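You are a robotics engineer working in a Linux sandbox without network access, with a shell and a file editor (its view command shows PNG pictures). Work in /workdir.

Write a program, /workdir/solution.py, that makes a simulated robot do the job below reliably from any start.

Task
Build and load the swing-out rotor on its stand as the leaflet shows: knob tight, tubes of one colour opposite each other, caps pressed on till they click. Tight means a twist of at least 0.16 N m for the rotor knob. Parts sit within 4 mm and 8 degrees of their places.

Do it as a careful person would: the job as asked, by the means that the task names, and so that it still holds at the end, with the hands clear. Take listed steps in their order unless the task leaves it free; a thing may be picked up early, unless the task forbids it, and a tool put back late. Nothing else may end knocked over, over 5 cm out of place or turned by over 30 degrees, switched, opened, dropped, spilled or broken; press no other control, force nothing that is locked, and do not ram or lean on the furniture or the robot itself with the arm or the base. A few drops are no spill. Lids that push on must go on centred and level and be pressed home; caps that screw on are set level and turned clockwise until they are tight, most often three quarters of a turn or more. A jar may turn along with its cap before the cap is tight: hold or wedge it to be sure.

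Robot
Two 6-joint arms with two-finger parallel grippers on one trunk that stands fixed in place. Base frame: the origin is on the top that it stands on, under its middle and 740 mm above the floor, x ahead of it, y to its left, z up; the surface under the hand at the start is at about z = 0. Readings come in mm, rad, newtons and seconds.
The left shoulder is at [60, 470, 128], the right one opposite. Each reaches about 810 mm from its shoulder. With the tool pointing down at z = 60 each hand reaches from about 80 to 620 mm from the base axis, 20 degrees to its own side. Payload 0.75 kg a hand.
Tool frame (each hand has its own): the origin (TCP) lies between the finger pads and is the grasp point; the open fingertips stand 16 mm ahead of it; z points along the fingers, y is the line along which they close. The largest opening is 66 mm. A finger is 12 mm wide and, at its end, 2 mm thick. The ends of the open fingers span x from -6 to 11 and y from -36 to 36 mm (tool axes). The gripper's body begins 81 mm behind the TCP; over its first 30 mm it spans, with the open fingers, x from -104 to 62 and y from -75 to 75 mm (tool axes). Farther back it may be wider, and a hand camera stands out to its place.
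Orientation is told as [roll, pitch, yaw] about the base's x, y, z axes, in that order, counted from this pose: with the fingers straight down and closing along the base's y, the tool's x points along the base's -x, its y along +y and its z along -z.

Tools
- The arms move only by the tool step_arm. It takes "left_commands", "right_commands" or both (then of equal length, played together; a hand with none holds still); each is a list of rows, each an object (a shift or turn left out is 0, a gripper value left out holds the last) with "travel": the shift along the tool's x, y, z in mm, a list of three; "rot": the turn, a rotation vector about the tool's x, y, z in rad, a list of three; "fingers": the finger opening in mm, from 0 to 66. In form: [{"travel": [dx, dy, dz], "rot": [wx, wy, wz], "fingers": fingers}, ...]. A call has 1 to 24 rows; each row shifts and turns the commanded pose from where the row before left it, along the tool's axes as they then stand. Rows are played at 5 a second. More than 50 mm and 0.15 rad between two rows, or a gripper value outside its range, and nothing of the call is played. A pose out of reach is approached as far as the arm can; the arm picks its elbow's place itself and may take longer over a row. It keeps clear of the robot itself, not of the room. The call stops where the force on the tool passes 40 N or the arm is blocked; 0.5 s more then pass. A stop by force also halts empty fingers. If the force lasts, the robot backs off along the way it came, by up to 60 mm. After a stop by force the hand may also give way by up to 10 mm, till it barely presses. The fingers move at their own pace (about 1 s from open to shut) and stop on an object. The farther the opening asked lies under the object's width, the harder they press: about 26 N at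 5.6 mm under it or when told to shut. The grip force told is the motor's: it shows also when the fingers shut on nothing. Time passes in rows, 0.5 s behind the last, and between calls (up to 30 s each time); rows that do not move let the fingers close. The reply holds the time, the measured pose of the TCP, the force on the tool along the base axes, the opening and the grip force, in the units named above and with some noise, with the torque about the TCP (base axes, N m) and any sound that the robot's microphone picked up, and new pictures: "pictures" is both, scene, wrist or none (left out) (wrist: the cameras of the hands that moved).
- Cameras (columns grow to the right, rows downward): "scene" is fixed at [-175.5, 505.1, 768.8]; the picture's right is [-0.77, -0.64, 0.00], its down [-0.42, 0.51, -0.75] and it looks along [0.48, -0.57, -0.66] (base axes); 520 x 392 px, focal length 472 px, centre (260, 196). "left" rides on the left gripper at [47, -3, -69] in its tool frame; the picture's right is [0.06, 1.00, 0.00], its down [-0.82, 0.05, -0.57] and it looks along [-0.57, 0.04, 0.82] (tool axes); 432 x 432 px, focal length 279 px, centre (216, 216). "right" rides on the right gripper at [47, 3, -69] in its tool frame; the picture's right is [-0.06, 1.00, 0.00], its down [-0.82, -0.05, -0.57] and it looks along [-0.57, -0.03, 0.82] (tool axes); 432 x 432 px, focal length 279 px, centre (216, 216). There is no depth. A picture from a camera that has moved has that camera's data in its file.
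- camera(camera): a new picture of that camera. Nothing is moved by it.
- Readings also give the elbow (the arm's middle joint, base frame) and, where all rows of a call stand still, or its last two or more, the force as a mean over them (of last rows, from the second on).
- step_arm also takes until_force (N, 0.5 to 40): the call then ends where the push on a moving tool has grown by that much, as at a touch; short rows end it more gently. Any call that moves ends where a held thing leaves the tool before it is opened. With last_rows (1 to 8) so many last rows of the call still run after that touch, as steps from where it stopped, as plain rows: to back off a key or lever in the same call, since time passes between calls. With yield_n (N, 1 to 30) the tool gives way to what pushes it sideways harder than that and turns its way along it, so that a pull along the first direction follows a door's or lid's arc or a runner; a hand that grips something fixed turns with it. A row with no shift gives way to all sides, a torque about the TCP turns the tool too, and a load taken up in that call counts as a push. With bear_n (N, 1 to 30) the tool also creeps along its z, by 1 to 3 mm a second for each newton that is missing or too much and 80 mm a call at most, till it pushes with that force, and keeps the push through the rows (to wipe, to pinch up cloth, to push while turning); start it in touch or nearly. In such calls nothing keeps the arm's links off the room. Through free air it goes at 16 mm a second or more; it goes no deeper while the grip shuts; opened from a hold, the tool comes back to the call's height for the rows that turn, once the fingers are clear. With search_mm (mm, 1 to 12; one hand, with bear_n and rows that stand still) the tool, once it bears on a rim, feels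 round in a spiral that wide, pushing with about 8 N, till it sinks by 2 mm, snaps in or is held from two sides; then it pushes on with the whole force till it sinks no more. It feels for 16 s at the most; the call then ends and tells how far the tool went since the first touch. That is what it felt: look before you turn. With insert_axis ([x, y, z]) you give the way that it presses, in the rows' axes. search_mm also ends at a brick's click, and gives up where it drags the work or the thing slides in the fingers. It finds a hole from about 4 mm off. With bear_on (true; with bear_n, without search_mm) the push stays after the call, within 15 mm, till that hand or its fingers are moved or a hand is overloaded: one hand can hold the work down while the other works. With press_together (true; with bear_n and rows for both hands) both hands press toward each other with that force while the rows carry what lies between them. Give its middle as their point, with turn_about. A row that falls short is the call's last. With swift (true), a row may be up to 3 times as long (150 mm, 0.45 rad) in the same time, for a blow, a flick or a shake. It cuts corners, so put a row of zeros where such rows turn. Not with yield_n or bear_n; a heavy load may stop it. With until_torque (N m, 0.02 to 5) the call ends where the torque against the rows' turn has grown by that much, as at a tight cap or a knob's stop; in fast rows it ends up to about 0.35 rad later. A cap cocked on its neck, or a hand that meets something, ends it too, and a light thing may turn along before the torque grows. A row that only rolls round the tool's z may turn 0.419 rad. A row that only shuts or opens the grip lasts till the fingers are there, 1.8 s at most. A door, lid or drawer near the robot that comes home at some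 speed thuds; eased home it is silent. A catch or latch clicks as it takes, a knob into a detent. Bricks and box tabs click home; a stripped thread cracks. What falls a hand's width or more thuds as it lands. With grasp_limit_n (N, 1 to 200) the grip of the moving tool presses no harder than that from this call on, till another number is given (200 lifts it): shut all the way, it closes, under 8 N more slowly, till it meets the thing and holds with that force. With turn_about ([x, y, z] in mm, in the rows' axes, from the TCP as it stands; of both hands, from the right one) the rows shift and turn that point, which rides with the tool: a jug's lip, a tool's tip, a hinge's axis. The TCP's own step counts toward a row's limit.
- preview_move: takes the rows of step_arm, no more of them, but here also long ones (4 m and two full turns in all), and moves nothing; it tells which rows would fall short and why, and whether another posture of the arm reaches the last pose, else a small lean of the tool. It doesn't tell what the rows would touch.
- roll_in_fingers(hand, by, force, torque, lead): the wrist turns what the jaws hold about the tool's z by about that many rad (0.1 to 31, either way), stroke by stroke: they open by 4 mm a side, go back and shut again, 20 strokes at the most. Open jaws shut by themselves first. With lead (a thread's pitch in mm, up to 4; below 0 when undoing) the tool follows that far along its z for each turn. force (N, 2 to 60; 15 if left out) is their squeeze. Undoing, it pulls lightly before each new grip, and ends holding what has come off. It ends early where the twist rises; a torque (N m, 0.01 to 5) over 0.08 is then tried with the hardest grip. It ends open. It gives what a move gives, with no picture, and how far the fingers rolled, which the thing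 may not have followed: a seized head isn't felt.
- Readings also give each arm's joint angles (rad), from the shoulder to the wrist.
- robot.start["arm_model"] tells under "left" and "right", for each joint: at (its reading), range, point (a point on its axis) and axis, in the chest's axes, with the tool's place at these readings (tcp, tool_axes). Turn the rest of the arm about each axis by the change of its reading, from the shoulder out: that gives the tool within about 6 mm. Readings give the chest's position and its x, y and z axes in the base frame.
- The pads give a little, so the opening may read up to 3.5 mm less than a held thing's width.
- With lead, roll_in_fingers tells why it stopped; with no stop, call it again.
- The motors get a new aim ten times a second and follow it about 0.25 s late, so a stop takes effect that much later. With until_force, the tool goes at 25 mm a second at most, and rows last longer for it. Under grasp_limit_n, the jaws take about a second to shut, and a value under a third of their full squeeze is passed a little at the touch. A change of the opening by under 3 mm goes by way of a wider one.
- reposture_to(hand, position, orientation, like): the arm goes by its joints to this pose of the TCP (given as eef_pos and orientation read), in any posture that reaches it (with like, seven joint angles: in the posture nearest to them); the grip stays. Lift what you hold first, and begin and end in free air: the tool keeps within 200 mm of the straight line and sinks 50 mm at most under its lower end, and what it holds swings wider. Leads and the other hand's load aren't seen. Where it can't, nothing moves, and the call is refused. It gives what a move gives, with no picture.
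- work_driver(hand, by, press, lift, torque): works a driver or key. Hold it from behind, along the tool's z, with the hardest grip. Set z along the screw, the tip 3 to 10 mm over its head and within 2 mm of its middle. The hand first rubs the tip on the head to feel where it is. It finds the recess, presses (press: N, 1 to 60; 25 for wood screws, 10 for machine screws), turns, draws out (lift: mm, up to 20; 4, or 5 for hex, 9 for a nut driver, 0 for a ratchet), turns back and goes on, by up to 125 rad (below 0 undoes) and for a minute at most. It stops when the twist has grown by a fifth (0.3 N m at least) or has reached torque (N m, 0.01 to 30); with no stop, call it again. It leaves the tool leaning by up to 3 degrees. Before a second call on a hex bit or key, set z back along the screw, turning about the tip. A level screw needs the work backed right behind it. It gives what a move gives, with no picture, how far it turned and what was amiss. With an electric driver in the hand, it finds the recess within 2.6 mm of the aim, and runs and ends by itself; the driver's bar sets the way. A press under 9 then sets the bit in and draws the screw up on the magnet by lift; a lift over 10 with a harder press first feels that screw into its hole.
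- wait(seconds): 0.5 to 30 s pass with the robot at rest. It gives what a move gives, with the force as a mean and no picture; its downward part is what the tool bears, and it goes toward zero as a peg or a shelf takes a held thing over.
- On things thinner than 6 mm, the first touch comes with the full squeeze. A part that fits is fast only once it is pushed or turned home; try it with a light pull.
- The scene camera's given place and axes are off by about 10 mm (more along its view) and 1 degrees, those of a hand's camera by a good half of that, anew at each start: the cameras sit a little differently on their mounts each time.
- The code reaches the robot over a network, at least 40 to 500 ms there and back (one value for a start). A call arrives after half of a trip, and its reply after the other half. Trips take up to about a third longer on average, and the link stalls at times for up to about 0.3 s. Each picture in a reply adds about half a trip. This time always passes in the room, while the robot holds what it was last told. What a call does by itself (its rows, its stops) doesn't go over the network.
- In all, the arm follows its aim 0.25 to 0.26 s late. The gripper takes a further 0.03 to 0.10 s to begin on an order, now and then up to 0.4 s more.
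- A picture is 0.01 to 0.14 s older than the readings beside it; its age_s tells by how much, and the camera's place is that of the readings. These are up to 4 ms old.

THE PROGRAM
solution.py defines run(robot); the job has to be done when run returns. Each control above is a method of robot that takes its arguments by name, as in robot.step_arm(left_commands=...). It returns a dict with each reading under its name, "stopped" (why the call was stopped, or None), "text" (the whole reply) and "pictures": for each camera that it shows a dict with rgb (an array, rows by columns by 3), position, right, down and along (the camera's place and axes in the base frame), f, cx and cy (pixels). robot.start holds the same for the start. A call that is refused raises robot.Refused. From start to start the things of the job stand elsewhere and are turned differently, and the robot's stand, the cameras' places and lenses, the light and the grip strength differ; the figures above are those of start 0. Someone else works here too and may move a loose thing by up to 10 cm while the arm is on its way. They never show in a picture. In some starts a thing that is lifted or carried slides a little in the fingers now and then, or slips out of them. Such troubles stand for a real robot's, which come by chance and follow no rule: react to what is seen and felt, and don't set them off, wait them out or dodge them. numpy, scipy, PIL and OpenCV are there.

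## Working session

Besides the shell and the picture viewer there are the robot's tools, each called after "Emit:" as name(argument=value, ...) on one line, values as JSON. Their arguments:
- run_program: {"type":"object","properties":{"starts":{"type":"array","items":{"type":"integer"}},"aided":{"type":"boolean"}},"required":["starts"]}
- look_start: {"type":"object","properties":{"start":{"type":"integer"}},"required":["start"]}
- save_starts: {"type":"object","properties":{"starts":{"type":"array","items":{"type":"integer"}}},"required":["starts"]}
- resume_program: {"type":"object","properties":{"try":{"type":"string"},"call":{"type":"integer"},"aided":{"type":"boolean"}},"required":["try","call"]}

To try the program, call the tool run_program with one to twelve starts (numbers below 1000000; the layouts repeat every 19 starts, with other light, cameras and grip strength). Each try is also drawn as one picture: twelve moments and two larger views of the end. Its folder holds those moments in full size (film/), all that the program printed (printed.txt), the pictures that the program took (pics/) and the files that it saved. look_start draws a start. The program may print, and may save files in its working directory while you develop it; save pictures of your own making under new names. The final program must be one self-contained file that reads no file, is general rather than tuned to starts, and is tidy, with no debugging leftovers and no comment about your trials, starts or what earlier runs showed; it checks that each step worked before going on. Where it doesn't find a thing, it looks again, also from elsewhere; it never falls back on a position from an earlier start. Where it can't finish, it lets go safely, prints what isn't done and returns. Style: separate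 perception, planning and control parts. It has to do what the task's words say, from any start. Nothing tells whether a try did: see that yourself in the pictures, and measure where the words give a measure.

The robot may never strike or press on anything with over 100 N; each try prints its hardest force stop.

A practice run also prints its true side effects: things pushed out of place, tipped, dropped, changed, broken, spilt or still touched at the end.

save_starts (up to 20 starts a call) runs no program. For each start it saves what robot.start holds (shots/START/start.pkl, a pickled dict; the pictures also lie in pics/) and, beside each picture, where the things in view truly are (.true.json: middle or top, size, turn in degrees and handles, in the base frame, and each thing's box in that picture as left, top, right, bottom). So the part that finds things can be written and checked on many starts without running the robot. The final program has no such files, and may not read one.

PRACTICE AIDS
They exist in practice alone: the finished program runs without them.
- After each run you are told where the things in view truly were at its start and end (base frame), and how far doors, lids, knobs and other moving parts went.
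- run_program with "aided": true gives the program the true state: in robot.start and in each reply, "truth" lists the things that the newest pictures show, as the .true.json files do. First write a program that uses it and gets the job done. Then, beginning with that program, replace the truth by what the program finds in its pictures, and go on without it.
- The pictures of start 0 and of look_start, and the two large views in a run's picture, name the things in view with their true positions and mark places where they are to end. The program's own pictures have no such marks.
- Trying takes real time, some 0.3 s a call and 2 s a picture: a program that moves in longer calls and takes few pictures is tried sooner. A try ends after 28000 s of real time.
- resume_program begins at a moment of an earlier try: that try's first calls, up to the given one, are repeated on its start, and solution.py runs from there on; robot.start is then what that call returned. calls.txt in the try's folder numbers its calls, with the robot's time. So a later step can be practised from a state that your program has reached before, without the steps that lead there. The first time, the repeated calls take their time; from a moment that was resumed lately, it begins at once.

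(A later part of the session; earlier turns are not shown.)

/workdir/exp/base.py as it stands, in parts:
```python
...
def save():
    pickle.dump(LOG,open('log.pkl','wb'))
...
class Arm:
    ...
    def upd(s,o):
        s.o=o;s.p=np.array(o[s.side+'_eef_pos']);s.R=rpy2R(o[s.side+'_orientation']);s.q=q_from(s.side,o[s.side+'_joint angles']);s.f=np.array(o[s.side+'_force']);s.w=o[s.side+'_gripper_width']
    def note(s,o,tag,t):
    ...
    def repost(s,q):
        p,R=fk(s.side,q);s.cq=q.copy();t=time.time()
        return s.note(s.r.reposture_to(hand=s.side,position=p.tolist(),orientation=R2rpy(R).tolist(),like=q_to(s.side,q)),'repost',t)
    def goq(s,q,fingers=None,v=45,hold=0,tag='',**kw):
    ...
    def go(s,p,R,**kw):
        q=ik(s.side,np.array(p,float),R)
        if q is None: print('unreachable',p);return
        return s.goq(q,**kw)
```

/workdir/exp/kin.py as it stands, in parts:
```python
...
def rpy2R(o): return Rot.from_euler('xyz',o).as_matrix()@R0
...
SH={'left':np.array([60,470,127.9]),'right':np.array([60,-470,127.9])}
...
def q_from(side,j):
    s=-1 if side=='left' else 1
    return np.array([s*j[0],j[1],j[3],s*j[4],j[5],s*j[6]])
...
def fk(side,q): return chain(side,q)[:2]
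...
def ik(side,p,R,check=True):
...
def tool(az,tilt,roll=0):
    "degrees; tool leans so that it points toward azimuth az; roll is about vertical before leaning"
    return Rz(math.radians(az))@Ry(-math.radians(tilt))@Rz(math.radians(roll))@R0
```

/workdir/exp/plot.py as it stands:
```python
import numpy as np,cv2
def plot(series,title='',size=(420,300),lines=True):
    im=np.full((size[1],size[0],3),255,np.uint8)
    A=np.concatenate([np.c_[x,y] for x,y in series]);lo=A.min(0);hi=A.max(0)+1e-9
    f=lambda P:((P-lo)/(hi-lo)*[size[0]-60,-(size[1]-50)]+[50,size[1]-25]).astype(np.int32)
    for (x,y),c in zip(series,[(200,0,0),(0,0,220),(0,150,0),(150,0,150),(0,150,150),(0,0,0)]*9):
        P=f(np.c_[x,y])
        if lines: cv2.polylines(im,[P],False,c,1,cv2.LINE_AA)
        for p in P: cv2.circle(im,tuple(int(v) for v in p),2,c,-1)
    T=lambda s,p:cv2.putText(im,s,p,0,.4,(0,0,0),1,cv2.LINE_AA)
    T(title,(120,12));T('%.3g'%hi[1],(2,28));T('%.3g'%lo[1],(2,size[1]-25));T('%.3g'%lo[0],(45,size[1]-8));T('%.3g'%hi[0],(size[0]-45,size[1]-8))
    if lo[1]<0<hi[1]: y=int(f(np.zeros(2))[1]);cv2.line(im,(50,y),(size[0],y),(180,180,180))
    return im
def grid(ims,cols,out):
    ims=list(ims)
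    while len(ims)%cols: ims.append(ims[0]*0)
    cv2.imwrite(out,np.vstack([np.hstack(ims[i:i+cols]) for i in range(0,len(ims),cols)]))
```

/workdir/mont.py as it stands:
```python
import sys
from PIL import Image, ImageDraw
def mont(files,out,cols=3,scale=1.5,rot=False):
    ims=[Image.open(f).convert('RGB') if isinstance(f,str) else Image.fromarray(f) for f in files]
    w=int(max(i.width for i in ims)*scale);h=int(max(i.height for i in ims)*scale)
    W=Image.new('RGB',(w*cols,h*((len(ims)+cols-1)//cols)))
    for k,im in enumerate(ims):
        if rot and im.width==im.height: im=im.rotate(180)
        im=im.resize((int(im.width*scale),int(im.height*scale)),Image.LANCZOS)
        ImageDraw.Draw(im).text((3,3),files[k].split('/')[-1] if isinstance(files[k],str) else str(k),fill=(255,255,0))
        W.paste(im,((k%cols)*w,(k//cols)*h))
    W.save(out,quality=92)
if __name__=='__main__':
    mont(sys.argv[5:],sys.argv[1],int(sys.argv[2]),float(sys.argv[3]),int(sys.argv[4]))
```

View /workdir/v/m.png

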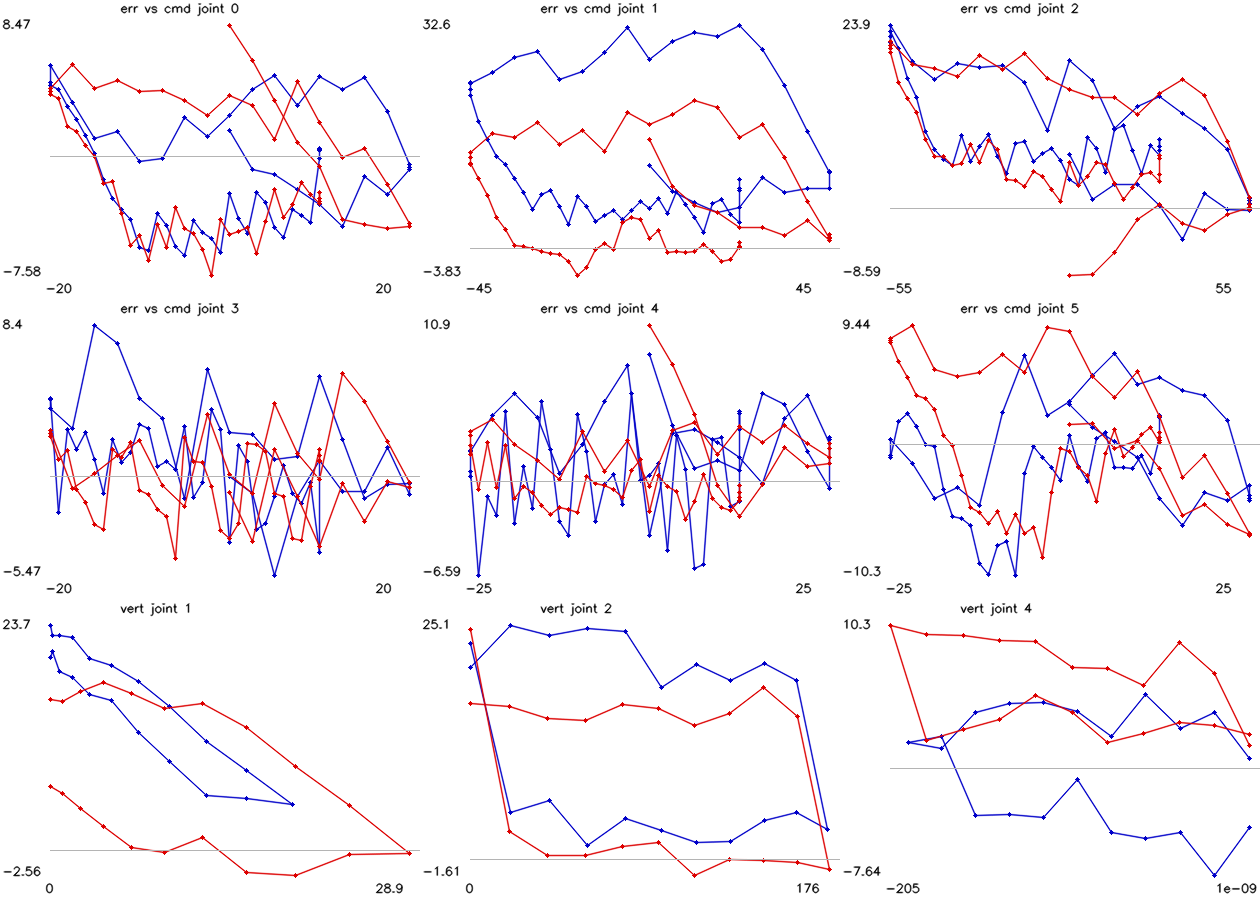

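```bash
cd /workdir; cat > /tmp/t.py <<'E'
exec(open('exp/kin.py').read());exec(open('exp/plot.py').read())
np.set_printoptions(suppress=True,linewidth=200)
L=pickle.load(open('runs/005_start2/log.pkl','rb'))
T=[e for e in L if e['tag'] in('tri','wait')];n=len(T)//2
for e in T[38:n]+[e for e in L if e['tag']=='vert'][:12]:
    o=e['o'];p,R=fk('right',e['cq']);q=q_from('right',o['right_joint angles'])
    print(e['tag'],(np.array(o['right_eef_pos'])-p).round(1),(Rot.from_matrix(rpy2R(o['right_orientation'])@R.T).as_rotvec()*1000).round(),(q*1000).round(),((q-e['cq'])*1000).round(),o['right_force'],o['right_torque'])
E
python3 /tmp/t.py
```

```text
tri [-0.3 -2.5 -7.8] [-18.  15.   2.] [ 806.  115. 1478.  -24. 1148.   16.] [-3.  7. 10.  1.  6. -8.] [-1.4, -1.9, -0.3] [-0.07, 0.04, 0.03]
tri [ 0.7 -1.7 -6.5] [-13.  11.   2.] [ 806.  119. 1478.  -23. 1145.   16.] [-4.  9.  7.  1.  2. -9.] [-1.3, -1.3, -0.4] [0.01, -0.11, 0.01]
tri [ 1.3 -1.8 -5.8] [-9.  8.  3.] [ 806.  119. 1482.  -21. 1143.   17.] [-5.  7.  8.  2. -1. -9.] [0.6, 1.0, 2.7] [-0.08, 0.06, 0.0]
tri [ 1.1 -2.2 -5. ] [-8.  6.  3.] [ 806.  119. 1485.  -19. 1143.   17.] [ -6.   5.   8.   3.  -3. -10.] [1.0, 0.5, 2.7] [-0.1, 0.04, 0.04]
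tri [ 0.2 -2.2 -6.5] [-16.  11.   4.] [ 810.  124. 1485.  -21. 1152.   21.] [-3.  7.  6.  0.  5. -8.] [-1.0, -1.9, -0.6] [0.07, -0.02, 0.02]
tri [ 0.9 -1.8 -4.8] [-11.   7.   3.] [ 810.  126. 1487.  -19. 1150.   21.] [-4.  7.  5.  1.  2. -9.] [0.4, -0.2, 1.2] [-0.01, -0.03, 0.03]
tri [ 1.4 -2.4 -4.8] [-9.  4.  4.] [ 810.  126. 1494.  -19. 1147.   21.] [ -5.   5.   9.   0.  -2. -10.] [1.8, 0.3, 1.7] [-0.08, 0.0, 0.04]
tri [ 0.9 -2.6 -5.5] [-8. 11. -4.] [ 810.  129. 1494.  -17. 1152.   31.] [-6.  6.  6.  1.  1. -1.] [0.1, -1.4, 1.3] [-0.02, -0.08, 0.06]
tri [ 1.  -2.1 -4.9] [-10.   7.  -4.] [ 813.  133. 1496.  -17. 1155.   31.] [-4.  7.  6.  0.  3. -3.] [-1.4, -1.8, 0.5] [0.06, -0.02, -0.04]
tri [ 1.1 -2.2 -4.6] [-8.  6. -4.] [ 813.  133. 1499.  -17. 1152.   33.] [-5.  5.  6. -1. -1. -2.] [1.6, 1.0, 2.2] [-0.09, 0.04, 0.02]
tri [-0.3 -2.9 -5.9] [-12.  16.  -4.] [ 813.  134. 1504.  -10. 1161.   33.] [-6.  4.  8.  5.  7. -3.] [-1.9, -2.4, -0.7] [0.01, -0.06, 0.02]
tri [ 1.2 -2.2 -5.6] [-9. 10. -4.] [ 813.  140. 1504.  -10. 1157.   33.] [-7.  8.  5.  4.  1. -4.] [-0.3, -0.9, 1.1] [-0.09, 0.06, 0.08]
tri [ 1.  -1.5 -4.2] [-10.   4.  -3.] [ 819.  141. 1504.  -17. 1159.   38.] [-2.  6.  3. -4.  2. -1.] [1.3, -0.7, 1.9] [0.03, 0.01, 0.08]
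tri [ 0.9 -1.3 -4.7] [-8.  9. -2.] [ 819.  145. 1506.  -12. 1161.   38.] [-3.  8.  2.  0.  3. -2.] [-0.2, -0.5, 2.0] [0.03, -0.06, 0.04]
tri [ 1.1 -2.  -5.4] [-7.  6. -2.] [ 819.  145. 1515.  -12. 1155.   38.] [-4.  6.  8. -1. -4. -3.] [1.4, 0.6, 1.8] [-0.1, 0.01, 0.02]
tri [ 0.  -2.3 -6.9] [-16.  11.  -3.] [ 822.  152. 1515.  -14. 1166.   42.] [-2. 11.  5. -4.  5. -0.] [-0.4, -1.3, 0.8] [-0.03, -0.01, 0.08]
tri [ 0.8 -1.8 -4.8] [-10.   6.  -4.] [ 822.  152. 1517.  -12. 1164.   42.] [-3.  8.  5. -3.  2. -2.] [0.0, -0.9, 1.2] [-0.03, -0.08, -0.02]
tri [ 1.2 -2.1 -5.4] [-8.  5. -3.] [ 822.  152. 1524.  -10. 1159.   42.] [-4.  6.  9. -2. -4. -3.] [1.3, -0.2, 1.2] [-0.01, -0.06, 0.04]
tri [ 0.9 -2.4 -4.6] [-5.  5. -3.] [ 822.  152. 1527.   -7. 1161.   44.] [-5.  4.  9.  0. -3. -2.] [1.7, 1.0, 2.4] [-0.11, 0.01, 0.06]
tri [ 0.  -2.5 -5.9] [-14.  10.  -1.] [ 826.  157. 1527.   -9. 1169.   45.] [-2.  7.  6. -3.  3. -2.] [-2.5, -2.9, -0.4] [0.05, 0.0, 0.04]
tri [ 0.7 -2.2 -5.1] [-12.   9.  -3.] [ 826.  159. 1529.   -7. 1169.   45.] [-3.  6.  6. -2.  2. -4.] [-0.2, -0.7, 0.8] [0.0, 0.0, 0.02]
tri [ 0.6 -2.2 -5.1] [-9.  7. -2.] [ 826.  159. 1534.   -3. 1168.   45.] [-4.  4.  8.  1. -0. -5.] [1.0, 1.3, 2.3] [-0.07, -0.03, 0.02]
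tri [-0.1 -1.3 -4.1] [-10.   3.  -0.] [ 831.  161. 1536.   -9. 1168.   52.] [ 0.  4.  7. -6. -1.  1.] [0.2, -1.0, 0.4] [0.01, -0.07, 0.04]
wait [-1.7 -1.3 -6.9] [-15.  15.  -2.] [ 831.  166. 1538.   -2. 1173.   52.] [0. 9. 9. 1. 4. 1.] [0.3, -0.4, 0.7] [0.02, -0.03, -0.01]
wait [-1.8 -1.4 -7.2] [-15.  15.  -2.] [ 831.  166. 1538.   -2. 1173.   52.] [0. 9. 9. 1. 4. 1.] [-0.7, -1.3, 0.2] [0.06, -0.06, 0.02]
wait [-1.8 -1.3 -7.7] [-16.  17.  -2.] [ 831.  166. 1538.   -2. 1175.   52.] [0. 9. 9. 1. 6. 1.] [-0.3, -1.1, -0.6] [0.02, -0.04, 0.04]
vert [ -3.2  -0.8 -17.9] [-31.  31.  -3.] [ 826.  154. 1461.  -12. 1223.   44.] [ 5. 22. 24.  1.  0.  6.] [-0.4, -0.3, -2.7] [0.06, 0.02, -0.06]
vert [ -1.    1.1 -11.9] [-20.  23.  -3.] [ 824.  152. 1463.  -12. 1206.   44.] [ 3. 19.  6.  1.  3.  6.] [4.1, 4.6, 1.8] [-0.04, 0.05, -0.02]
vert [ -1.2   0.8 -11.3] [-18.  21.  -3.] [ 824.  152. 1482.  -12. 1187.   44.] [ 3. 19.  6.  1.  4.  6.] [4.1, 4.0, 1.3] [-0.04, 0.04, -0.06]
vert [-0.8  0.9 -9.4] [-16.  19.  -3.] [ 824.  152. 1497.  -12. 1169.   44.] [ 3. 18.  2.  1.  6.  5.] [2.0, 4.0, 1.2] [-0.04, 0.02, -0.04]
vert [-1.1  0.8 -9.4] [-15.  18.  -3.] [ 824.  152. 1518.  -12. 1147.   44.] [ 3. 16.  5.  1.  3.  5.] [2.5, 2.9, 2.6] [-0.04, 0.08, -0.02]
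vert [-1.1  0.5 -8.8] [-15.  18.  -3.] [ 824.  152. 1538.  -12. 1126.   44.] [ 3. 15.  7.  1.  2.  5.] [2.4, 3.0, 1.9] [-0.02, 0.09, -0.03]
vert [-1.1  0.3 -6.8] [-12.  15.  -3.] [ 822.  152. 1552.  -12. 1110.   44.] [ 1. 13.  4.  2.  5.  5.] [1.9, 2.6, 1.5] [-0.04, 0.04, -0.08]
vert [-1.3  0.1 -5.4] [-10.  13.  -3.] [ 822.  152. 1567.  -12. 1091.   44.] [ 1. 10.  2.  2.  5.  4.] [1.6, 2.0, 2.0] [-0.03, 0.06, -0.01]
vert [-1.5 -0.6 -4.5] [-9. 11. -3.] [ 822.  152. 1585.  -14. 1072.   44.] [ 1.  7.  4. -0.  6.  4.] [0.4, 1.2, 2.7] [-0.04, 0.05, -0.02]
vert [-1.4 -0.4 -4.5] [-7. 10. -3.] [ 822.  154. 1602.  -14. 1051.   44.] [1. 6. 5. 0. 4. 4.] [0.4, 1.2, 2.0] [-0.07, 0.08, -0.01]
vert [-1.2 -0.2 -3.6] [-6.  8. -3.] [ 822.  157. 1616.  -14. 1031.   44.] [1. 5. 3. 0. 3. 3.] [1.3, -0.5, 2.8] [-0.03, 0.03, -0.01]
vert [ -3.7  -3.1 -11. ] [-20.  23.  -1.] [ 822.  157. 1616.  -14. 1049.   44.] [ 1.  9. 19.  0.  2.  4.] [-3.4, -3.1, -1.6] [0.04, 0.0, -0.07]
```

```bash
cd /workdir; cat > exp/e4.py <<'E'
def look(a,target,az,tilt,roll,dist,tag,lift=True,ang=17):
    R=tool(az,tilt,roll);d=R@[-math.sin(math.radians(ang)),0,math.cos(math.radians(ang))]
    p=np.array(target)-d*dist-R@[47,0,-69]
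    q=ik(a.side,p,R)
    if q is None: print('no',tag,az,tilt,roll,p.round());return
    up=None
    for zz in (215,200,185,170):
        up=ik(a.side,np.r_[p[:2],max(p[2],zz)],R)
        if up is not None: break
    if up is None: print('noup',tag,az,tilt,roll);return
    a.goq(up);a.go(p,R,hold=4,tag=tag,pictures='wrist',v=30);a.goq(up)
def run(robot):
    arms={s:Arm(robot,s) for s in ('left','right')}
    home={s:ik(s,SH[s]+[280,-60 if s=='left' else 60,170],tool(0,0)) for s in arms}
    for s,a in arms.items(): a.repost(home[s])
    l=arms['left'];a=arms['right']
    for az,tilt,roll,dist in ((-45,0,0,220),(-90,0,0,200),(0,0,0,200),(-45,20,0,170),(-45,-15,0,190),(-45,15,160,200),(-45,0,90,170),(-45,0,-90,170),(-45,40,0,200),(-30,0,0,130)):
        look(l,[413,145,15],az,tilt,roll,dist,'rotor')
    look(l,[413,210,15],-60,30,0,135,'fork');look(l,[413,210,15],0,0,0,115,'fork');look(l,[350,145,15],-90,0,0,115,'fork')
    look(l,[206,215,110],-60,0,0,150,'tube');look(l,[206,215,80],-30,35,0,190,'tube');look(l,[230,135,110],-60,0,90,150,'tube')
    look(l,[393,-109,100],-65,55,0,200,'stand');look(l,[393,-109,100],-65,40,0,170,'stand')
    l.go([480,50,190],tool(-30,15),hold=2)
    for w in (66,50,35,20,10,0): l.goq(l.cq,fingers=w,hold=6,tag='finger',pictures='wrist')
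    l.goq(home['left'],fingers=66)
    for az,tilt,roll,dist in ((45,0,0,170),(0,0,0,170),(90,0,0,170),(45,30,0,170),(45,15,160,170),(45,50,0,200)):
        look(a,[393,-109,100],az,tilt,roll,dist,'stand')
    for t,tag in (([249,-221,75],'bucket'),([221,-113,85],'adapter')):
        for az,tilt,roll,dist in ((55,0,0,150),(55,15,160,150),(55,0,90,150),(55,0,-90,150)): look(a,t,az,tilt,roll,dist,tag)
    look(a,[230,-35,70],68,35,0,190,'bucket')
    for t,tag,ds in (([288,-139,10],'collar',170),([471,-127,20],'knob',190)):
        for az,tilt,roll in ((45,0,0),(45,0,90),(45,0,-60)): look(a,t,az,tilt,roll,ds+25,tag)
    for az,tilt,roll,dist in ((15,0,0,150),(15,30,0,150),(15,15,160,150),(15,0,60,150)): look(a,[428,-380,35],az,tilt,roll,dist,'cap')
    a.go([500,-200,190],tool(15,15),hold=2)
    for w in (66,50,35,20,10,0): a.goq(a.cq,fingers=w,hold=6,tag='finger',pictures='wrist')
    a.go([330,-130,230],tool(50,0),fingers=66)
    l.go([300,110,290],tool(-80,70))
    for roll in (-130,-90,-40,0,50,100,140):
        a.go([330,-130,230],tool(50,0,roll),hold=2)
        l.goq(l.cq,hold=1,tag='grip',pictures='wrist')
    save()
E
cat exp/kin.py exp/base.py exp/e4.py > solution.py
```

```text
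(no output)
```

Emit:
run_program(starts=[2], aided=true)

```text
start 2: the program ran to its end; ended at 339 s after 162 calls; force stops 0; side effects: none; picture: runs/006_start2/film.png
truly, at the start (base frame, mm): rotor middle [413.0, 145.0, 19.0], turned -89.0 degrees; brass collar middle [288.0, -139.0, 6.0], turned -64.0 degrees; rotor bucket middle [230.0, -35.0, 45.0], turned 60.0 degrees; tube adapter middle [169.0, -313.0, 50.0], turned 90.0 degrees; red sample tube middle [200.0, 236.0, 65.0], turned -74.0 degrees; rotor bucket middle [362.0, -171.0, 45.0], turned 9.0 degrees; tube adapter middle [221.0, -113.0, 50.0], turned 51.0 degrees; blue sample tube middle [224.0, 155.0, 65.0], turned -74.0 degrees; rotor bucket middle [249.0, -221.0, 45.0], turned -113.0 degrees; tube adapter middle [429.0, -14.0, 50.0], turned 117.0 degrees; red sample tube middle [212.0, 195.0, 65.0], turned -74.0 degrees; rotor bucket middle [440.0, -500.0, 45.0], turned -122.0 degrees; tube adapter middle [512.0, -461.0, 50.0], turned -132.0 degrees; blue sample tube middle [235.0, 114.0, 65.0], turned -74.0 degrees; rotor knob middle [471.0, -127.0, 14.0], turned 99.0 degrees; bucket cap middle [428.0, -380.0, 28.0], turned 26.0 degrees
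truly, at the end (base frame, mm): rotor middle [413.0, 145.0, 19.0], turned -89.0 degrees; brass collar middle [288.0, -139.0, 6.0], turned -64.0 degrees; rotor bucket middle [230.0, -35.0, 45.0], turned 60.0 degrees; tube adapter middle [169.0, -313.0, 50.0], turned 90.0 degrees; rotor bucket middle [362.0, -171.0, 45.0], turned 9.0 degrees; tube adapter middle [221.0, -113.0, 50.0], turned 51.0 degrees; blue sample tube middle [224.0, 155.0, 65.0], turned -74.0 degrees; rotor bucket middle [249.0, -221.0, 45.0], turned -113.0 degrees; red sample tube middle [212.0, 195.0, 65.0], turned -74.0 degrees; rotor bucket middle [440.0, -500.0, 45.0], turned -122.0 degrees; tube adapter middle [512.0, -461.0, 50.0], turned -132.0 degrees; blue sample tube middle [235.0, 114.0, 65.0], turned -74.0 degrees; bucket cap middle [428.0, -380.0, 28.0], turned 26.0 degrees; bucket cap middle [450.0, -239.0, 28.0], turned -159.0 degrees; bucket cap middle [288.0, -541.0, 28.0], turned 93.0 degrees; bucket cap middle [255.0, -327.0, 28.0], turned -94.0 degrees
```

```bash
cd /workdir; cat > tagm.py <<'E'
import sys,pickle
from mont import mont
L=pickle.load(open(f'runs/{sys.argv[1]}/log.pkl','rb'))
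E=[(i,e) for i,e in enumerate(L) if e['tag'] in sys.argv[4:] or str(i) in sys.argv[4:]]
print([(i,e['tag']) for i,e in E])
mont([e['o']['pictures'][e['side']]['rgb'] for i,e in E],'v/m.jpg',int(sys.argv[2]),float(sys.argv[3]),True)
E
python3 tagm.py 006_start2 4 1.1 rotor fork tube
```

```text
[(3, 'rotor'), (6, 'rotor'), (9, 'rotor'), (12, 'rotor'), (15, 'rotor'), (18, 'rotor'), (21, 'rotor'), (24, 'rotor'), (27, 'rotor'), (30, 'rotor'), (33, 'fork'), (36, 'fork'), (39, 'fork'), (42, 'tube'), (45, 'tube'), (48, 'tube')]
```

View /workdir/v/m.jpg

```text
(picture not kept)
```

```bash
cd /workdir; cat runs/006_start2/printed.txt; python3 tagm.py 006_start2 5 0.85 stand bucket adapter collar knob cap; cp v/m.jpg v/m1.jpg; python3 tagm.py 006_start2 5 0.8 finger grip
```

```text
[(51, 'stand'), (54, 'stand'), (65, 'stand'), (68, 'stand'), (71, 'stand'), (74, 'stand'), (77, 'stand'), (80, 'stand'), (83, 'bucket'), (86, 'bucket'), (89, 'bucket'), (92, 'bucket'), (95, 'adapter'), (98, 'adapter'), (101, 'adapter'), (104, 'adapter'), (107, 'bucket'), (110, 'collar'), (113, 'collar'), (116, 'collar'), (119, 'knob'), (122, 'knob'), (125, 'knob'), (128, 'cap'), (131, 'cap'), (134, 'cap'), (137, 'cap')]
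[(57, 'finger'), (58, 'finger'), (59, 'finger'), (60, 'finger'), (61, 'finger'), (62, 'finger'), (140, 'finger'), (141, 'finger'), (142, 'finger'), (143, 'finger'), (144, 'finger'), (145, 'finger'), (149, 'grip'), (151, 'grip'), (153, 'grip'), (155, 'grip'), (157, 'grip'), (159, 'grip'), (161, 'grip')]
```

View /workdir/v/m1.jpg

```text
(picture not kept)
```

View /workdir/v/m.jpg

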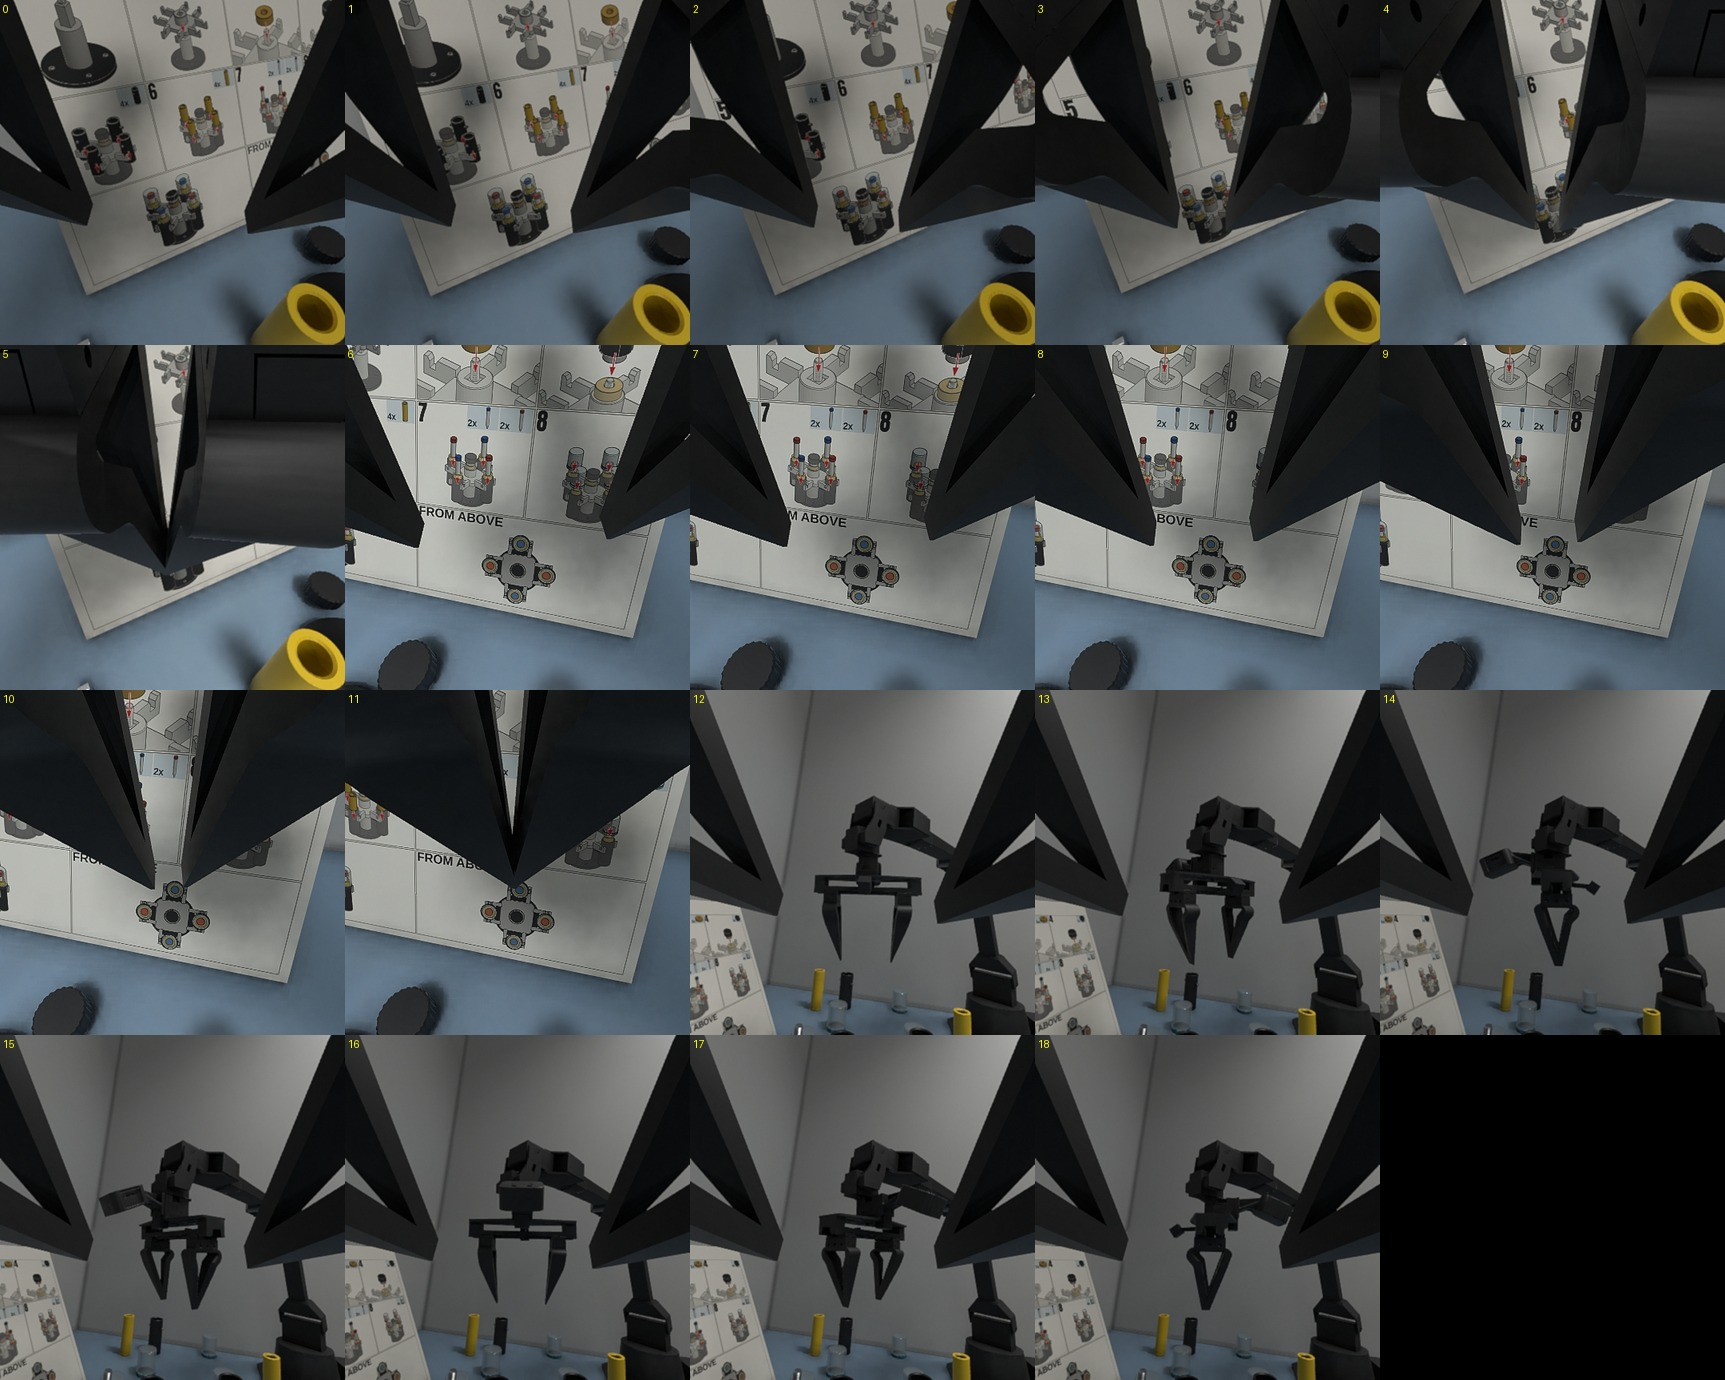

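```bash
cd /workdir; mkdir -p src; cat > src/00_head.py <<'E'
"""Builds and loads a swing-out centrifuge rotor with two arms.

The file has five parts: geometry, perception, planning, control and the job itself.
Lengths are in mm, angles in rad, and poses are 4 x 4 matrices in the base frame.
"""
import itertools
import math
from dataclasses import dataclass, field

import cv2
import numpy as np
from scipy import ndimage, sparse
from scipy.sparse.csgraph import connected_components
from scipy.spatial import ConvexHull
from scipy.spatial.transform import Rotation

E
cat > src/10_geometry.py <<'E'
# ======================================================================================
# Geometry: poses and arm kinematics
# ======================================================================================

DEG = math.pi / 180
UP = np.array([0.0, 0.0, 1.0])
SIDES = ("left", "right")


def shift(x=0.0, y=0.0, z=0.0):
    """Pure translations; the arguments may be arrays."""
    position = np.stack(np.broadcast_arrays(x, y, z), axis=-1)
    result = np.zeros(position.shape[:-1] + (4, 4)) + np.eye(4)
    result[..., :3, 3] = position
    return result


def turn(axis, angle):
    """Pure rotations about "x", "y" or "z"; the angle may be an array."""
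    i, j = {"x": (1, 2), "y": (2, 0), "z": (0, 1)}[axis]
    result = np.zeros(np.shape(angle) + (4, 4)) + np.eye(4)
    result[..., i, i] = result[..., j, j] = np.cos(angle)
    result[..., j, i] = np.sin(angle)
    result[..., i, j] = -result[..., j, i]
    return result


def make_pose(rotation, position):
    result = np.eye(4)
    result[:3, :3] = rotation
    result[:3, 3] = position
    return result


def inverse(pose):
    return make_pose(pose[:3, :3].T, -pose[:3, :3].T @ pose[:3, 3])


def apply(pose, points):
    """Carries points by a pose, or by each of a stack of poses."""
    points = np.asarray(points, float)
    if pose.ndim == 2:
        return points @ pose[:3, :3].T + pose[:3, 3]
    return points @ pose[:, :3, :3].transpose(0, 2, 1) + pose[:, None, :3, 3]


def nudge(pose, delta):
    """Shifts a pose by delta[:3] and turns it about its origin by the vector delta[3:]."""
    delta = np.asarray(delta, float)
    return make_pose(cv2.Rodrigues(delta[3:])[0] @ pose[:3, :3], pose[:3, 3] + delta[:3])


def difference(pose, origin):
    """The nudge that leads from origin to pose."""
    spin = Rotation.from_matrix(pose[:3, :3] @ origin[:3, :3].T).as_rotvec()
    return np.r_[pose[:3, 3] - origin[:3, 3], spin]


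def norm(vectors):
    return np.sqrt(np.sum(np.square(vectors), axis=-1))


def unit(vectors):
    vectors = np.asarray(vectors, float)
    return vectors / np.maximum(norm(vectors), 1e-9)[..., None]


def bearing(vector):
    return math.atan2(vector[1], vector[0])


def wrap(angle, period=2 * math.pi):
    return (angle + period / 2) % period - period / 2


def lean(pose):
    """The angle between a pose's z axis and the vertical."""
    return math.acos(float(np.clip(pose[2, 2], -1, 1)))


FINGERS_DOWN = turn("y", math.pi)


def hand_attitude(heading, tilt, roll=0.0):
    """Fingers down and rolled about the vertical, then tilted to point toward a heading."""
    return turn("z", heading) @ turn("y", -np.asarray(tilt)) @ turn("z", roll) @ FINGERS_DOWN


class Chain:
    """Kinematics of one arm: waist, shoulder, elbow, forearm roll, wrist pitch, wrist roll."""

    LOWER = np.array([-3.0, -1.75, 0.33, -2.9, 0.22, -2.97])
    UPPER = np.array([3.0, 1.17, 3.00, 2.9, 2.12, 2.97])
    ELBOW_SETBACK = 59.55
    HAND_LENGTH = 199.75

    def __init__(self, shoulder, offsets=(0.0,) * 6, lengths=(300.0, 300.0)):
        self.shoulder = shoulder
        self.offsets = np.array(offsets)
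        self.lengths = lengths

    def frames(self, joints):
        """Poses of the upper arm, the forearm and the tool."""
        q = np.moveaxis(joints + self.offsets, -1, 0)
        upper = self.shoulder @ turn("z", q[0]) @ turn("y", q[1])
        fore = upper @ shift(self.ELBOW_SETBACK, 0, self.lengths[0]) @ turn("y", q[2] - math.pi / 2)
        wrist = fore @ shift(self.lengths[1]) @ turn("x", q[3]) @ turn("y", q[4]) @ turn("x", q[5])
        return upper, fore, wrist @ shift(self.HAND_LENGTH) @ turn("y", math.pi / 2)

    def tool(self, joints):
        return self.frames(joints)[2]

    def solve(self, tool):
        """Joint angles for one tool pose or a stack of them (elbow up, wrist bent down)."""
        local = inverse(self.shoulder) @ tool
        x, y, z = np.moveaxis(local[..., :3, 3] - self.HAND_LENGTH * local[..., :3, 2], -1, 0)
        upper, fore = math.hypot(self.ELBOW_SETBACK, self.lengths[0]), self.lengths[1]
        setback = math.atan2(self.ELBOW_SETBACK, self.lengths[0])
        cosine = np.clip((x * x + y * y + z * z - upper**2 - fore**2) / (2 * upper * fore), -1, 1)
        bend = np.arccos(cosine)
        waist = np.arctan2(y, x)
        rise = np.arctan2(np.hypot(x, y), z) - np.arctan2(fore * np.sin(bend), upper + fore * cosine)
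        rest = turn("y", math.pi / 2 - rise - bend) @ turn("z", -waist) @ local @ turn("y", -math.pi / 2)
        joints = [waist, rise - setback, bend + setback,
                  np.arctan2(rest[..., 1, 0], -rest[..., 2, 0]),
                  np.arccos(np.clip(rest[..., 0, 0], -1, 1)),
                  np.arctan2(rest[..., 0, 1], rest[..., 0, 2])]
        return np.stack(joints, axis=-1) - self.offsets

    @classmethod
    def slack(cls, joints):
        """How far the joints stay from their limits; below 0 the pose is out of reach."""
        return np.minimum(joints - cls.LOWER, cls.UPPER - joints).min(axis=-1)

    def jacobian(self, joints):
        tools = self.tool(joints + np.vstack([np.zeros(6), 1e-5 * np.eye(6)]))
        return np.array([difference(tool, tools[0]) for tool in tools[1:]]).T / 1e-5


class Readings:
    """Translates between one arm's raw readings and joint angles."""

    def __init__(self, start, side):
        self.side = side
        model = start["arm_model"][side]
        self.chain = Chain(shift(*np.add(model["point"][1], [0, 0, start["chest position"][2]])))
        mirror = model["axis"][0][2]
        self.signs = np.array([mirror, 1, 1, mirror, 1, mirror])

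    def tool(self, reply):
        attitude = Rotation.from_euler("xyz", reply[self.side + "_orientation"]).as_matrix()
        return make_pose(attitude, reply[self.side + "_eef_pos"]) @ FINGERS_DOWN

    def joints(self, reply):
        """The coarsely told joint angles, sharpened by the finely told tool pose."""
        told = np.delete(reply[self.side + "_joint angles"], 2) * self.signs
        weight = np.array([10, 10, 10, 2000, 2000, 2000.0])
        system = np.vstack([self.chain.jacobian(told) * weight[:, None], 700 * np.eye(6)])
        error = np.r_[difference(self.tool(reply), self.chain.tool(told)) * weight, np.zeros(6)]
        return told + np.linalg.lstsq(system, error, rcond=None)[0]

    def posture_request(self, joints):
        tool = self.chain.tool(joints)
        attitude = Rotation.from_matrix((tool @ FINGERS_DOWN)[:3, :3]).as_euler("xyz")
        return {"hand": self.side, "position": tool[:3, 3].tolist(), "orientation": attitude.tolist(),
                "like": np.insert(joints * self.signs, 2, 0.0).tolist()}


E
cat > src/30_calibration.py <<'E'
# ======================================================================================
# Perception: pictures and self-calibration
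# ======================================================================================

class ArmModel:
    """Where an arm and its camera truly are, given its joint readings."""

    # Spread of the joint offsets, the shoulder's pose, two link lengths and the camera's mount.
    SPREAD = np.r_[0.01, 0.01, 0.01, 0.04, 0.04, 0.05,
                   1.0, 1.0, 1.0, 0.004, 0.004, 0.0001,
                   0.5, 0.5,
                   5.0, 5.0, 8.0, 0.012, 0.012, 0.012]

    def __init__(self, start, side):
        self.side = side
        self.readings = Readings(start, side)
        camera = start["pictures"][side]
        axes = Rotation.from_matrix(np.column_stack([camera["right"], camera["down"], camera["along"]]))
        self.told_mount = inverse(self.readings.tool(start)) @ make_pose(axes.as_matrix(), camera["position"])
        self.set_errors(np.zeros(len(self.SPREAD)))

    def with_errors(self, errors):
        chain = Chain(nudge(self.readings.chain.shoulder, errors[6:12]), errors[:6], 300 + errors[12:14])
        return chain, nudge(self.told_mount, errors[14:])

    def set_errors(self, errors):
        self.errors = errors
        self.chain, self.mount = self.with_errors(errors)

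    def camera_slopes(self, joints):
        """How the camera's pose changes with each error, for a stack of postures."""
        cameras = self.chain.tool(joints) @ self.mount
        slopes = []
        for step in np.diag(self.SPREAD * 1e-3):
            chain, mount = self.with_errors(self.errors + step)
            moved = chain.tool(joints) @ mount
            spin = Rotation.from_matrix(moved[:, :3, :3] @ cameras[:, :3, :3].transpose(0, 2, 1))
            slopes.append(np.c_[(moved - cameras)[:, :3, 3], spin.as_rotvec()] / step.sum())
        return np.stack(slopes, axis=-1)


class View:
    """One picture of a hand camera, with the posture that it was taken in."""

    def __init__(self, model, reply):
        picture = reply["pictures"][model.side]
        self.model = model
        self.rgb = np.ascontiguousarray(picture["rgb"], dtype=np.uint8)
        self.focal = picture["f"]
        self.centre = np.array([picture["cx"], picture["cy"]]) - 0.5
        self.joints = model.readings.joints(reply)
        self.opening = reply[model.side + "_gripper_width"]
        self.jitter = np.zeros(6)
        self.place()

    def place(self):
        """Brings the camera's pose up to date with the arm model."""
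        self.camera = nudge(self.model.chain.tool(self.joints) @ self.model.mount, self.jitter)
        self.tool = self.camera @ inverse(self.model.mount)
        self.eye = self.camera[:3, 3]

    def project(self, points):
        """Pixels and depths of points."""
        local = (points - self.eye) @ self.camera[:3, :3]
        depth = local[..., 2]
        return local[..., :2] / np.maximum(depth, 1.0)[..., None] * self.focal + self.centre, depth

    def rays(self, pixels):
        flat = (np.asarray(pixels, float) - self.centre) / self.focal
        return unit(np.concatenate([flat, np.ones_like(flat[..., :1])], axis=-1) @ self.camera[:3, :3].T)

    def pixel_slopes(self, points):
        """How each point's pixel moves with the point (n x 2 x 3)."""
        axes = self.camera[:3, :3].T
        local = (points - self.eye) @ axes.T
        depth = np.maximum(local[:, 2], 1.0)[:, None, None]
        return self.focal / depth * (axes[:2] - local[:, :2, None] / depth * axes[2])


def nudge_slopes(point_slopes, levers):
    """Turns slopes by a point's place into slopes by the nudge of the body that carries it."""
    levers = levers.reshape(levers.shape[:1] + (1,) * (point_slopes.ndim - 2) + (3,))
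    return np.concatenate([point_slopes, np.cross(levers, point_slopes)], axis=-1)


def find_features(view):
    grey = cv2.cvtColor(view.rgb, cv2.COLOR_RGB2GRAY)
    grey = cv2.convertScaleAbs(grey, alpha=200 / max(np.percentile(grey, 98), 50))
    mask = cv2.erode(view.open_sight().astype(np.uint8), np.ones((11, 11), np.uint8))
    finder = cv2.SIFT_create(nfeatures=600, contrastThreshold=0.02, enable_precise_upscale=True)
    keys, codes = finder.detectAndCompute(grey, mask)
    if codes is None:
        return np.zeros((0, 2)), np.zeros((0, 128), np.float32)
    return np.array([key.pt for key in keys]), np.sqrt(codes / codes.sum(axis=1, keepdims=True))


def match_features(view_a, features_a, view_b, features_b):
    """Index pairs of features that look alike and agree with one motion of the camera."""
    nothing = np.zeros((2, 0), int)
    if min(len(features_a[0]), len(features_b[0])) < 15:
        return nothing
    distance = np.sqrt(np.maximum(2 - 2 * features_a[1] @ features_b[1].T, 0))
    planes = unit(np.cross(view_a.rays(features_a[0]), view_b.eye - view_a.eye))
    leeway = 0.1 + 15 / max(norm(view_b.eye - view_a.eye), 1)
    distance[np.abs(planes @ view_b.rays(features_b[0]).T) > leeway] = 2
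    nearest = np.partition(distance, 1, axis=1)
    a = np.flatnonzero((nearest[:, 0] < 0.75 * nearest[:, 1]) & (nearest[:, 0] < 0.5))
    b = distance[a].argmin(axis=1)
    if len(a) < 15:
        return nothing
    _, fits = cv2.findEssentialMat((features_a[0][a] - view_a.centre) / view_a.focal,
                                   (features_b[0][b] - view_b.centre) / view_b.focal,
                                   np.eye(3), cv2.RANSAC, 0.995, 1 / view_a.focal, 200)
    if fits is None or fits.sum() < 14:
        return nothing
    return np.array([a, b])[:, fits.ravel() > 0]


class Landmarks:
    """Points of the room that several pictures show."""

    def __init__(self, views):
        self.views = views
        features = [find_features(view) for view in views]
        first = np.cumsum([0] + [len(pixels) for pixels, _ in features])
        links = np.hstack([match_features(views[i], features[i], views[j], features[j]) + first[[[i], [j]]]
                           for i, j in itertools.combinations(range(len(views)), 2)])
        graph = sparse.coo_matrix((np.ones(links.shape[1]), tuple(links)), shape=(first[-1], first[-1]))
        track = connected_components(graph, directed=False)[1]
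        owner = np.repeat(np.arange(len(views)), np.diff(first))
        pixels = np.vstack([pixels for pixels, _ in features])
        rays = np.vstack([view.rays(found[0]) for view, found in zip(views, features)])
        eyes = np.array([view.eye for view in views])[owner]
        points, sightings = [], []
        for number in np.flatnonzero(np.bincount(track) >= 3):
            seen = np.flatnonzero(track == number)
            across = np.eye(3) - rays[seen, :, None] * rays[seen, None, :]
            if len(set(owner[seen])) < 0.85 * len(seen) or np.linalg.eigvalsh(across.sum(axis=0))[0] < 0.02:
                continue
            point = np.linalg.solve(across.sum(axis=0), np.einsum("nij,nj->i", across, eyes[seen]))
            seen = seen[norm(unit(point - eyes[seen]) - rays[seen]) < 0.12]
            if len(seen) >= 3 and norm(point - eyes[seen]).min() > 100:
                sightings += [(len(points), index) for index in seen]
                points.append(point)
        self.points = np.array(points).reshape(-1, 3)
        self.point_of, chosen = np.array(sightings, int).reshape(-1, 2).T
        self.view_of, self.pixels = owner[chosen], pixels[chosen]

    def misses(self):
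        """Each sighting's miss in pixels and its slopes by the point."""
        miss, slopes = np.zeros((len(self.pixels), 2)), np.zeros((len(self.pixels), 2, 3))
        for index, view in enumerate(self.views):
            mine = self.view_of == index
            points = self.points[self.point_of[mine]]
            miss[mine] = view.project(points)[0] - self.pixels[mine]
            slopes[mine] = view.pixel_slopes(points)
        return miss, slopes

    def normal_equations(self, tolerance):
        """Least-squares terms for the cameras' nudges, and a function that makes the points follow."""
        miss, by_point = self.misses()
        weight = 1 / (0.4 * np.sqrt(1 + (norm(miss) / tolerance) ** 2))
        miss, by_point = miss * weight[:, None], by_point * weight[:, None, None]
        eyes = np.array([view.eye for view in self.views])
        by_view = -nudge_slopes(by_point, self.points[self.point_of] - eyes[self.view_of])
        rows = np.arange(len(miss) + 1)
        views = sparse.bsr_matrix((by_view, self.view_of, rows), shape=(miss.size, 6 * len(eyes))).tocsr()
        points = sparse.bsr_matrix((by_point, self.point_of, rows), shape=(miss.size, self.points.size)).tocsr()
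        blocks = np.zeros((len(self.points), 3, 3)) + 1e-4 * np.eye(3)
        np.add.at(blocks, self.point_of, by_point.transpose(0, 2, 1) @ by_point)
        order = np.arange(len(blocks) + 1)
        yielding = sparse.bsr_matrix((np.linalg.inv(blocks), order[:-1], order)).tocsr()
        coupling, pull = views.T @ points, points.T @ miss.ravel()

        def follow(step):
            self.points -= (yielding @ (pull + coupling.T @ step)).reshape(-1, 3)

        matrix = (views.T @ views - coupling @ yielding @ coupling.T).toarray()
        return matrix, views.T @ miss.ravel() - coupling @ (yielding @ pull), follow

    def sure_points(self):
        good = np.bincount(self.point_of, norm(self.misses()[0]) < 0.8, len(self.points))
        return self.points[good >= 3]


E
cat > exp/ba.py <<'E'
import pickle,sys,time
for f in ('00_head','10_geometry','30_calibration'): exec(open(f'src/{f}.py').read())
np.set_printoptions(suppress=True,linewidth=200)
JIT=np.r_[.15,.15,.15,.0005,.0005,.0005]
def ba(models,lm):
    V=lm.views;n=len(ArmModel.SPREAD);nv=len(V)
    for tol in (20,10,5,3,2,1,1,.7,.5,.5,.5):
        H,g,follow=lm.normal_equations(tol)
        A=np.zeros((6*nv,2*n+6*nv));A[:,2*n:]=np.eye(6*nv)
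        for k,s in enumerate(SIDES):
            idx=[i for i,v in enumerate(V) if v.model.side==s]
            for i,sl in zip(idx,models[s].camera_slopes(np.array([V[i].joints for i in idx]))): A[6*i:6*i+6,k*n:k*n+n]=sl
        x=np.r_[models['left'].errors,models['right'].errors,np.ravel([v.jitter for v in V])]
        pw=1/np.r_[ArmModel.SPREAD,ArmModel.SPREAD,np.tile(JIT,nv)]**2
        HH=A.T@H@A+np.diag(pw)
        dx=-np.linalg.solve(HH,A.T@g+pw*x);follow(A@dx);x+=dx
        models['left'].set_errors(x[:n]);models['right'].set_errors(x[n:2*n])
        for v,j in zip(V,x[2*n:].reshape(-1,6)): v.jitter=j;v.place()
    e=norm(lm.misses()[0]);J=x[2*n:].reshape(-1,6)
    print('med',np.median(e),(e<1).mean(),'jit',np.sqrt((J**2).mean(0))/JIT)
    sd=np.sqrt(np.diag(np.linalg.inv(HH)));u=np.where(ArmModel.SPREAD<.1,1000,1)
    for k,s in enumerate(SIDES): print(s,(models[s].errors*u).round(1));print('  sd',(sd[k*n:k*n+n]*u).round(1))
def load(st,runs):
    start=pickle.load(open(f'shots/{st}/start.pkl','rb'))
    models={s:ArmModel(start,s) for s in SIDES};V=[]
    for r in runs:
        for i,e in enumerate(pickle.load(open(f'runs/{r}/log.pkl','rb'))):
            if e['side'] in e['o']['pictures'] and not e['o']['stopped']:
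                v=View(models[e['side']],e['o']);v.tag=e['tag'];v.id=(r[:3],i);V.append(v)
    return models,V
if __name__=='__main__':
  ArmModel.SPREAD[6:9]=3;ArmModel.SPREAD[12:14]=3
  for st,runs in ((2,['004_start2','006_start2']),(8,['004_start8'])):
    models,V=load(st,runs)
    U=[v for v in V if v.opening>64 and v.tag!='grip']
    M={s:np.percentile([cv2.cvtColor(v.rgb,cv2.COLOR_RGB2GRAY) for v in U if v.model.side==s],60,axis=0)>55 for s in SIDES}
    View.open_sight=lambda v:M[v.model.side]
    t=time.time();lm=Landmarks(U);print(len(U),len(lm.points),len(lm.pixels),time.time()-t)
    ba(models,lm);print(time.time()-t)
    pickle.dump(({s:m.errors for s,m in models.items()},{v.id:v.jitter for v in V},lm.sure_points()),open(f'exp/cal{st}.pkl','wb'))
E
python3 exp/ba.py
```

```text
107 952 6538 31.17695140838623
med 0.27246263077175925 0.8342000611807893 jit [0.42344146 0.44855594 0.5431573  0.57723523 0.62010062 0.5651355 ]
left [ -8.9  -5.6  -0.9  28.3  12.  -24.   -1.1  -0.8  -0.2   1.9  -0.6  -0.   -0.   -0.1  -6.2  -2.4  -5.   -3.5   4.   -0.6]
  sd [ 3.3  1.   0.9  0.2  0.4 11.6  2.4  2.3  2.2  2.4  2.7  0.1  0.9  0.9  0.2  0.5  0.4  0.2  0.3 11.6]
right [-2.3 -2.6 -9.1  6.1 33.7 10.8  1.1  0.7  0.2 -1.6  0.6 -0.  -0.2 -0.1 -1.7 -1.1 15.5  5.3  7.1  0.9]
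  sd [ 3.3  0.8  0.8  0.2  0.4 11.6  2.4  2.3  2.1  2.4  2.7  0.1  0.9  0.9  0.2  0.5  0.5  0.2  0.2 11.6]
31.880226612091064
58 1080 7549 11.700156927108765
med 0.25295508917803816 0.8736256457808982 jit [0.48413909 0.42629272 0.40415074 0.6048628  0.60225149 0.49149556]
left [ -2.7  -6.8   0.   23.3  -4.3  47.6  -0.8  -0.1  -0.9  -0.1   7.8  -0.   -0.2  -0.1   0.3  -1.9 -10.4   2.7  -4.8   3.3]
  sd [ 3.4  1.3  1.   0.4  0.5 11.6  2.4  2.3  2.1  2.5  2.7  0.1  0.9  0.9  0.2  0.6  0.4  0.3  0.3 11.6]
right [ -5.7   6.3   7.   28.4 -21.4 -42.2   0.8   0.1   0.9   1.6  -7.8  -0.    0.2  -0.   -1.7  -4.7   5.7 -17.3  -2.5  -1.2]
  sd [ 3.4  0.8  0.8  0.2  0.4 11.6  2.4  2.3  2.1  2.4  2.7  0.1  1.   0.9  0.2  0.5  0.4  0.2  0.2 11.6]
12.170539617538452
```

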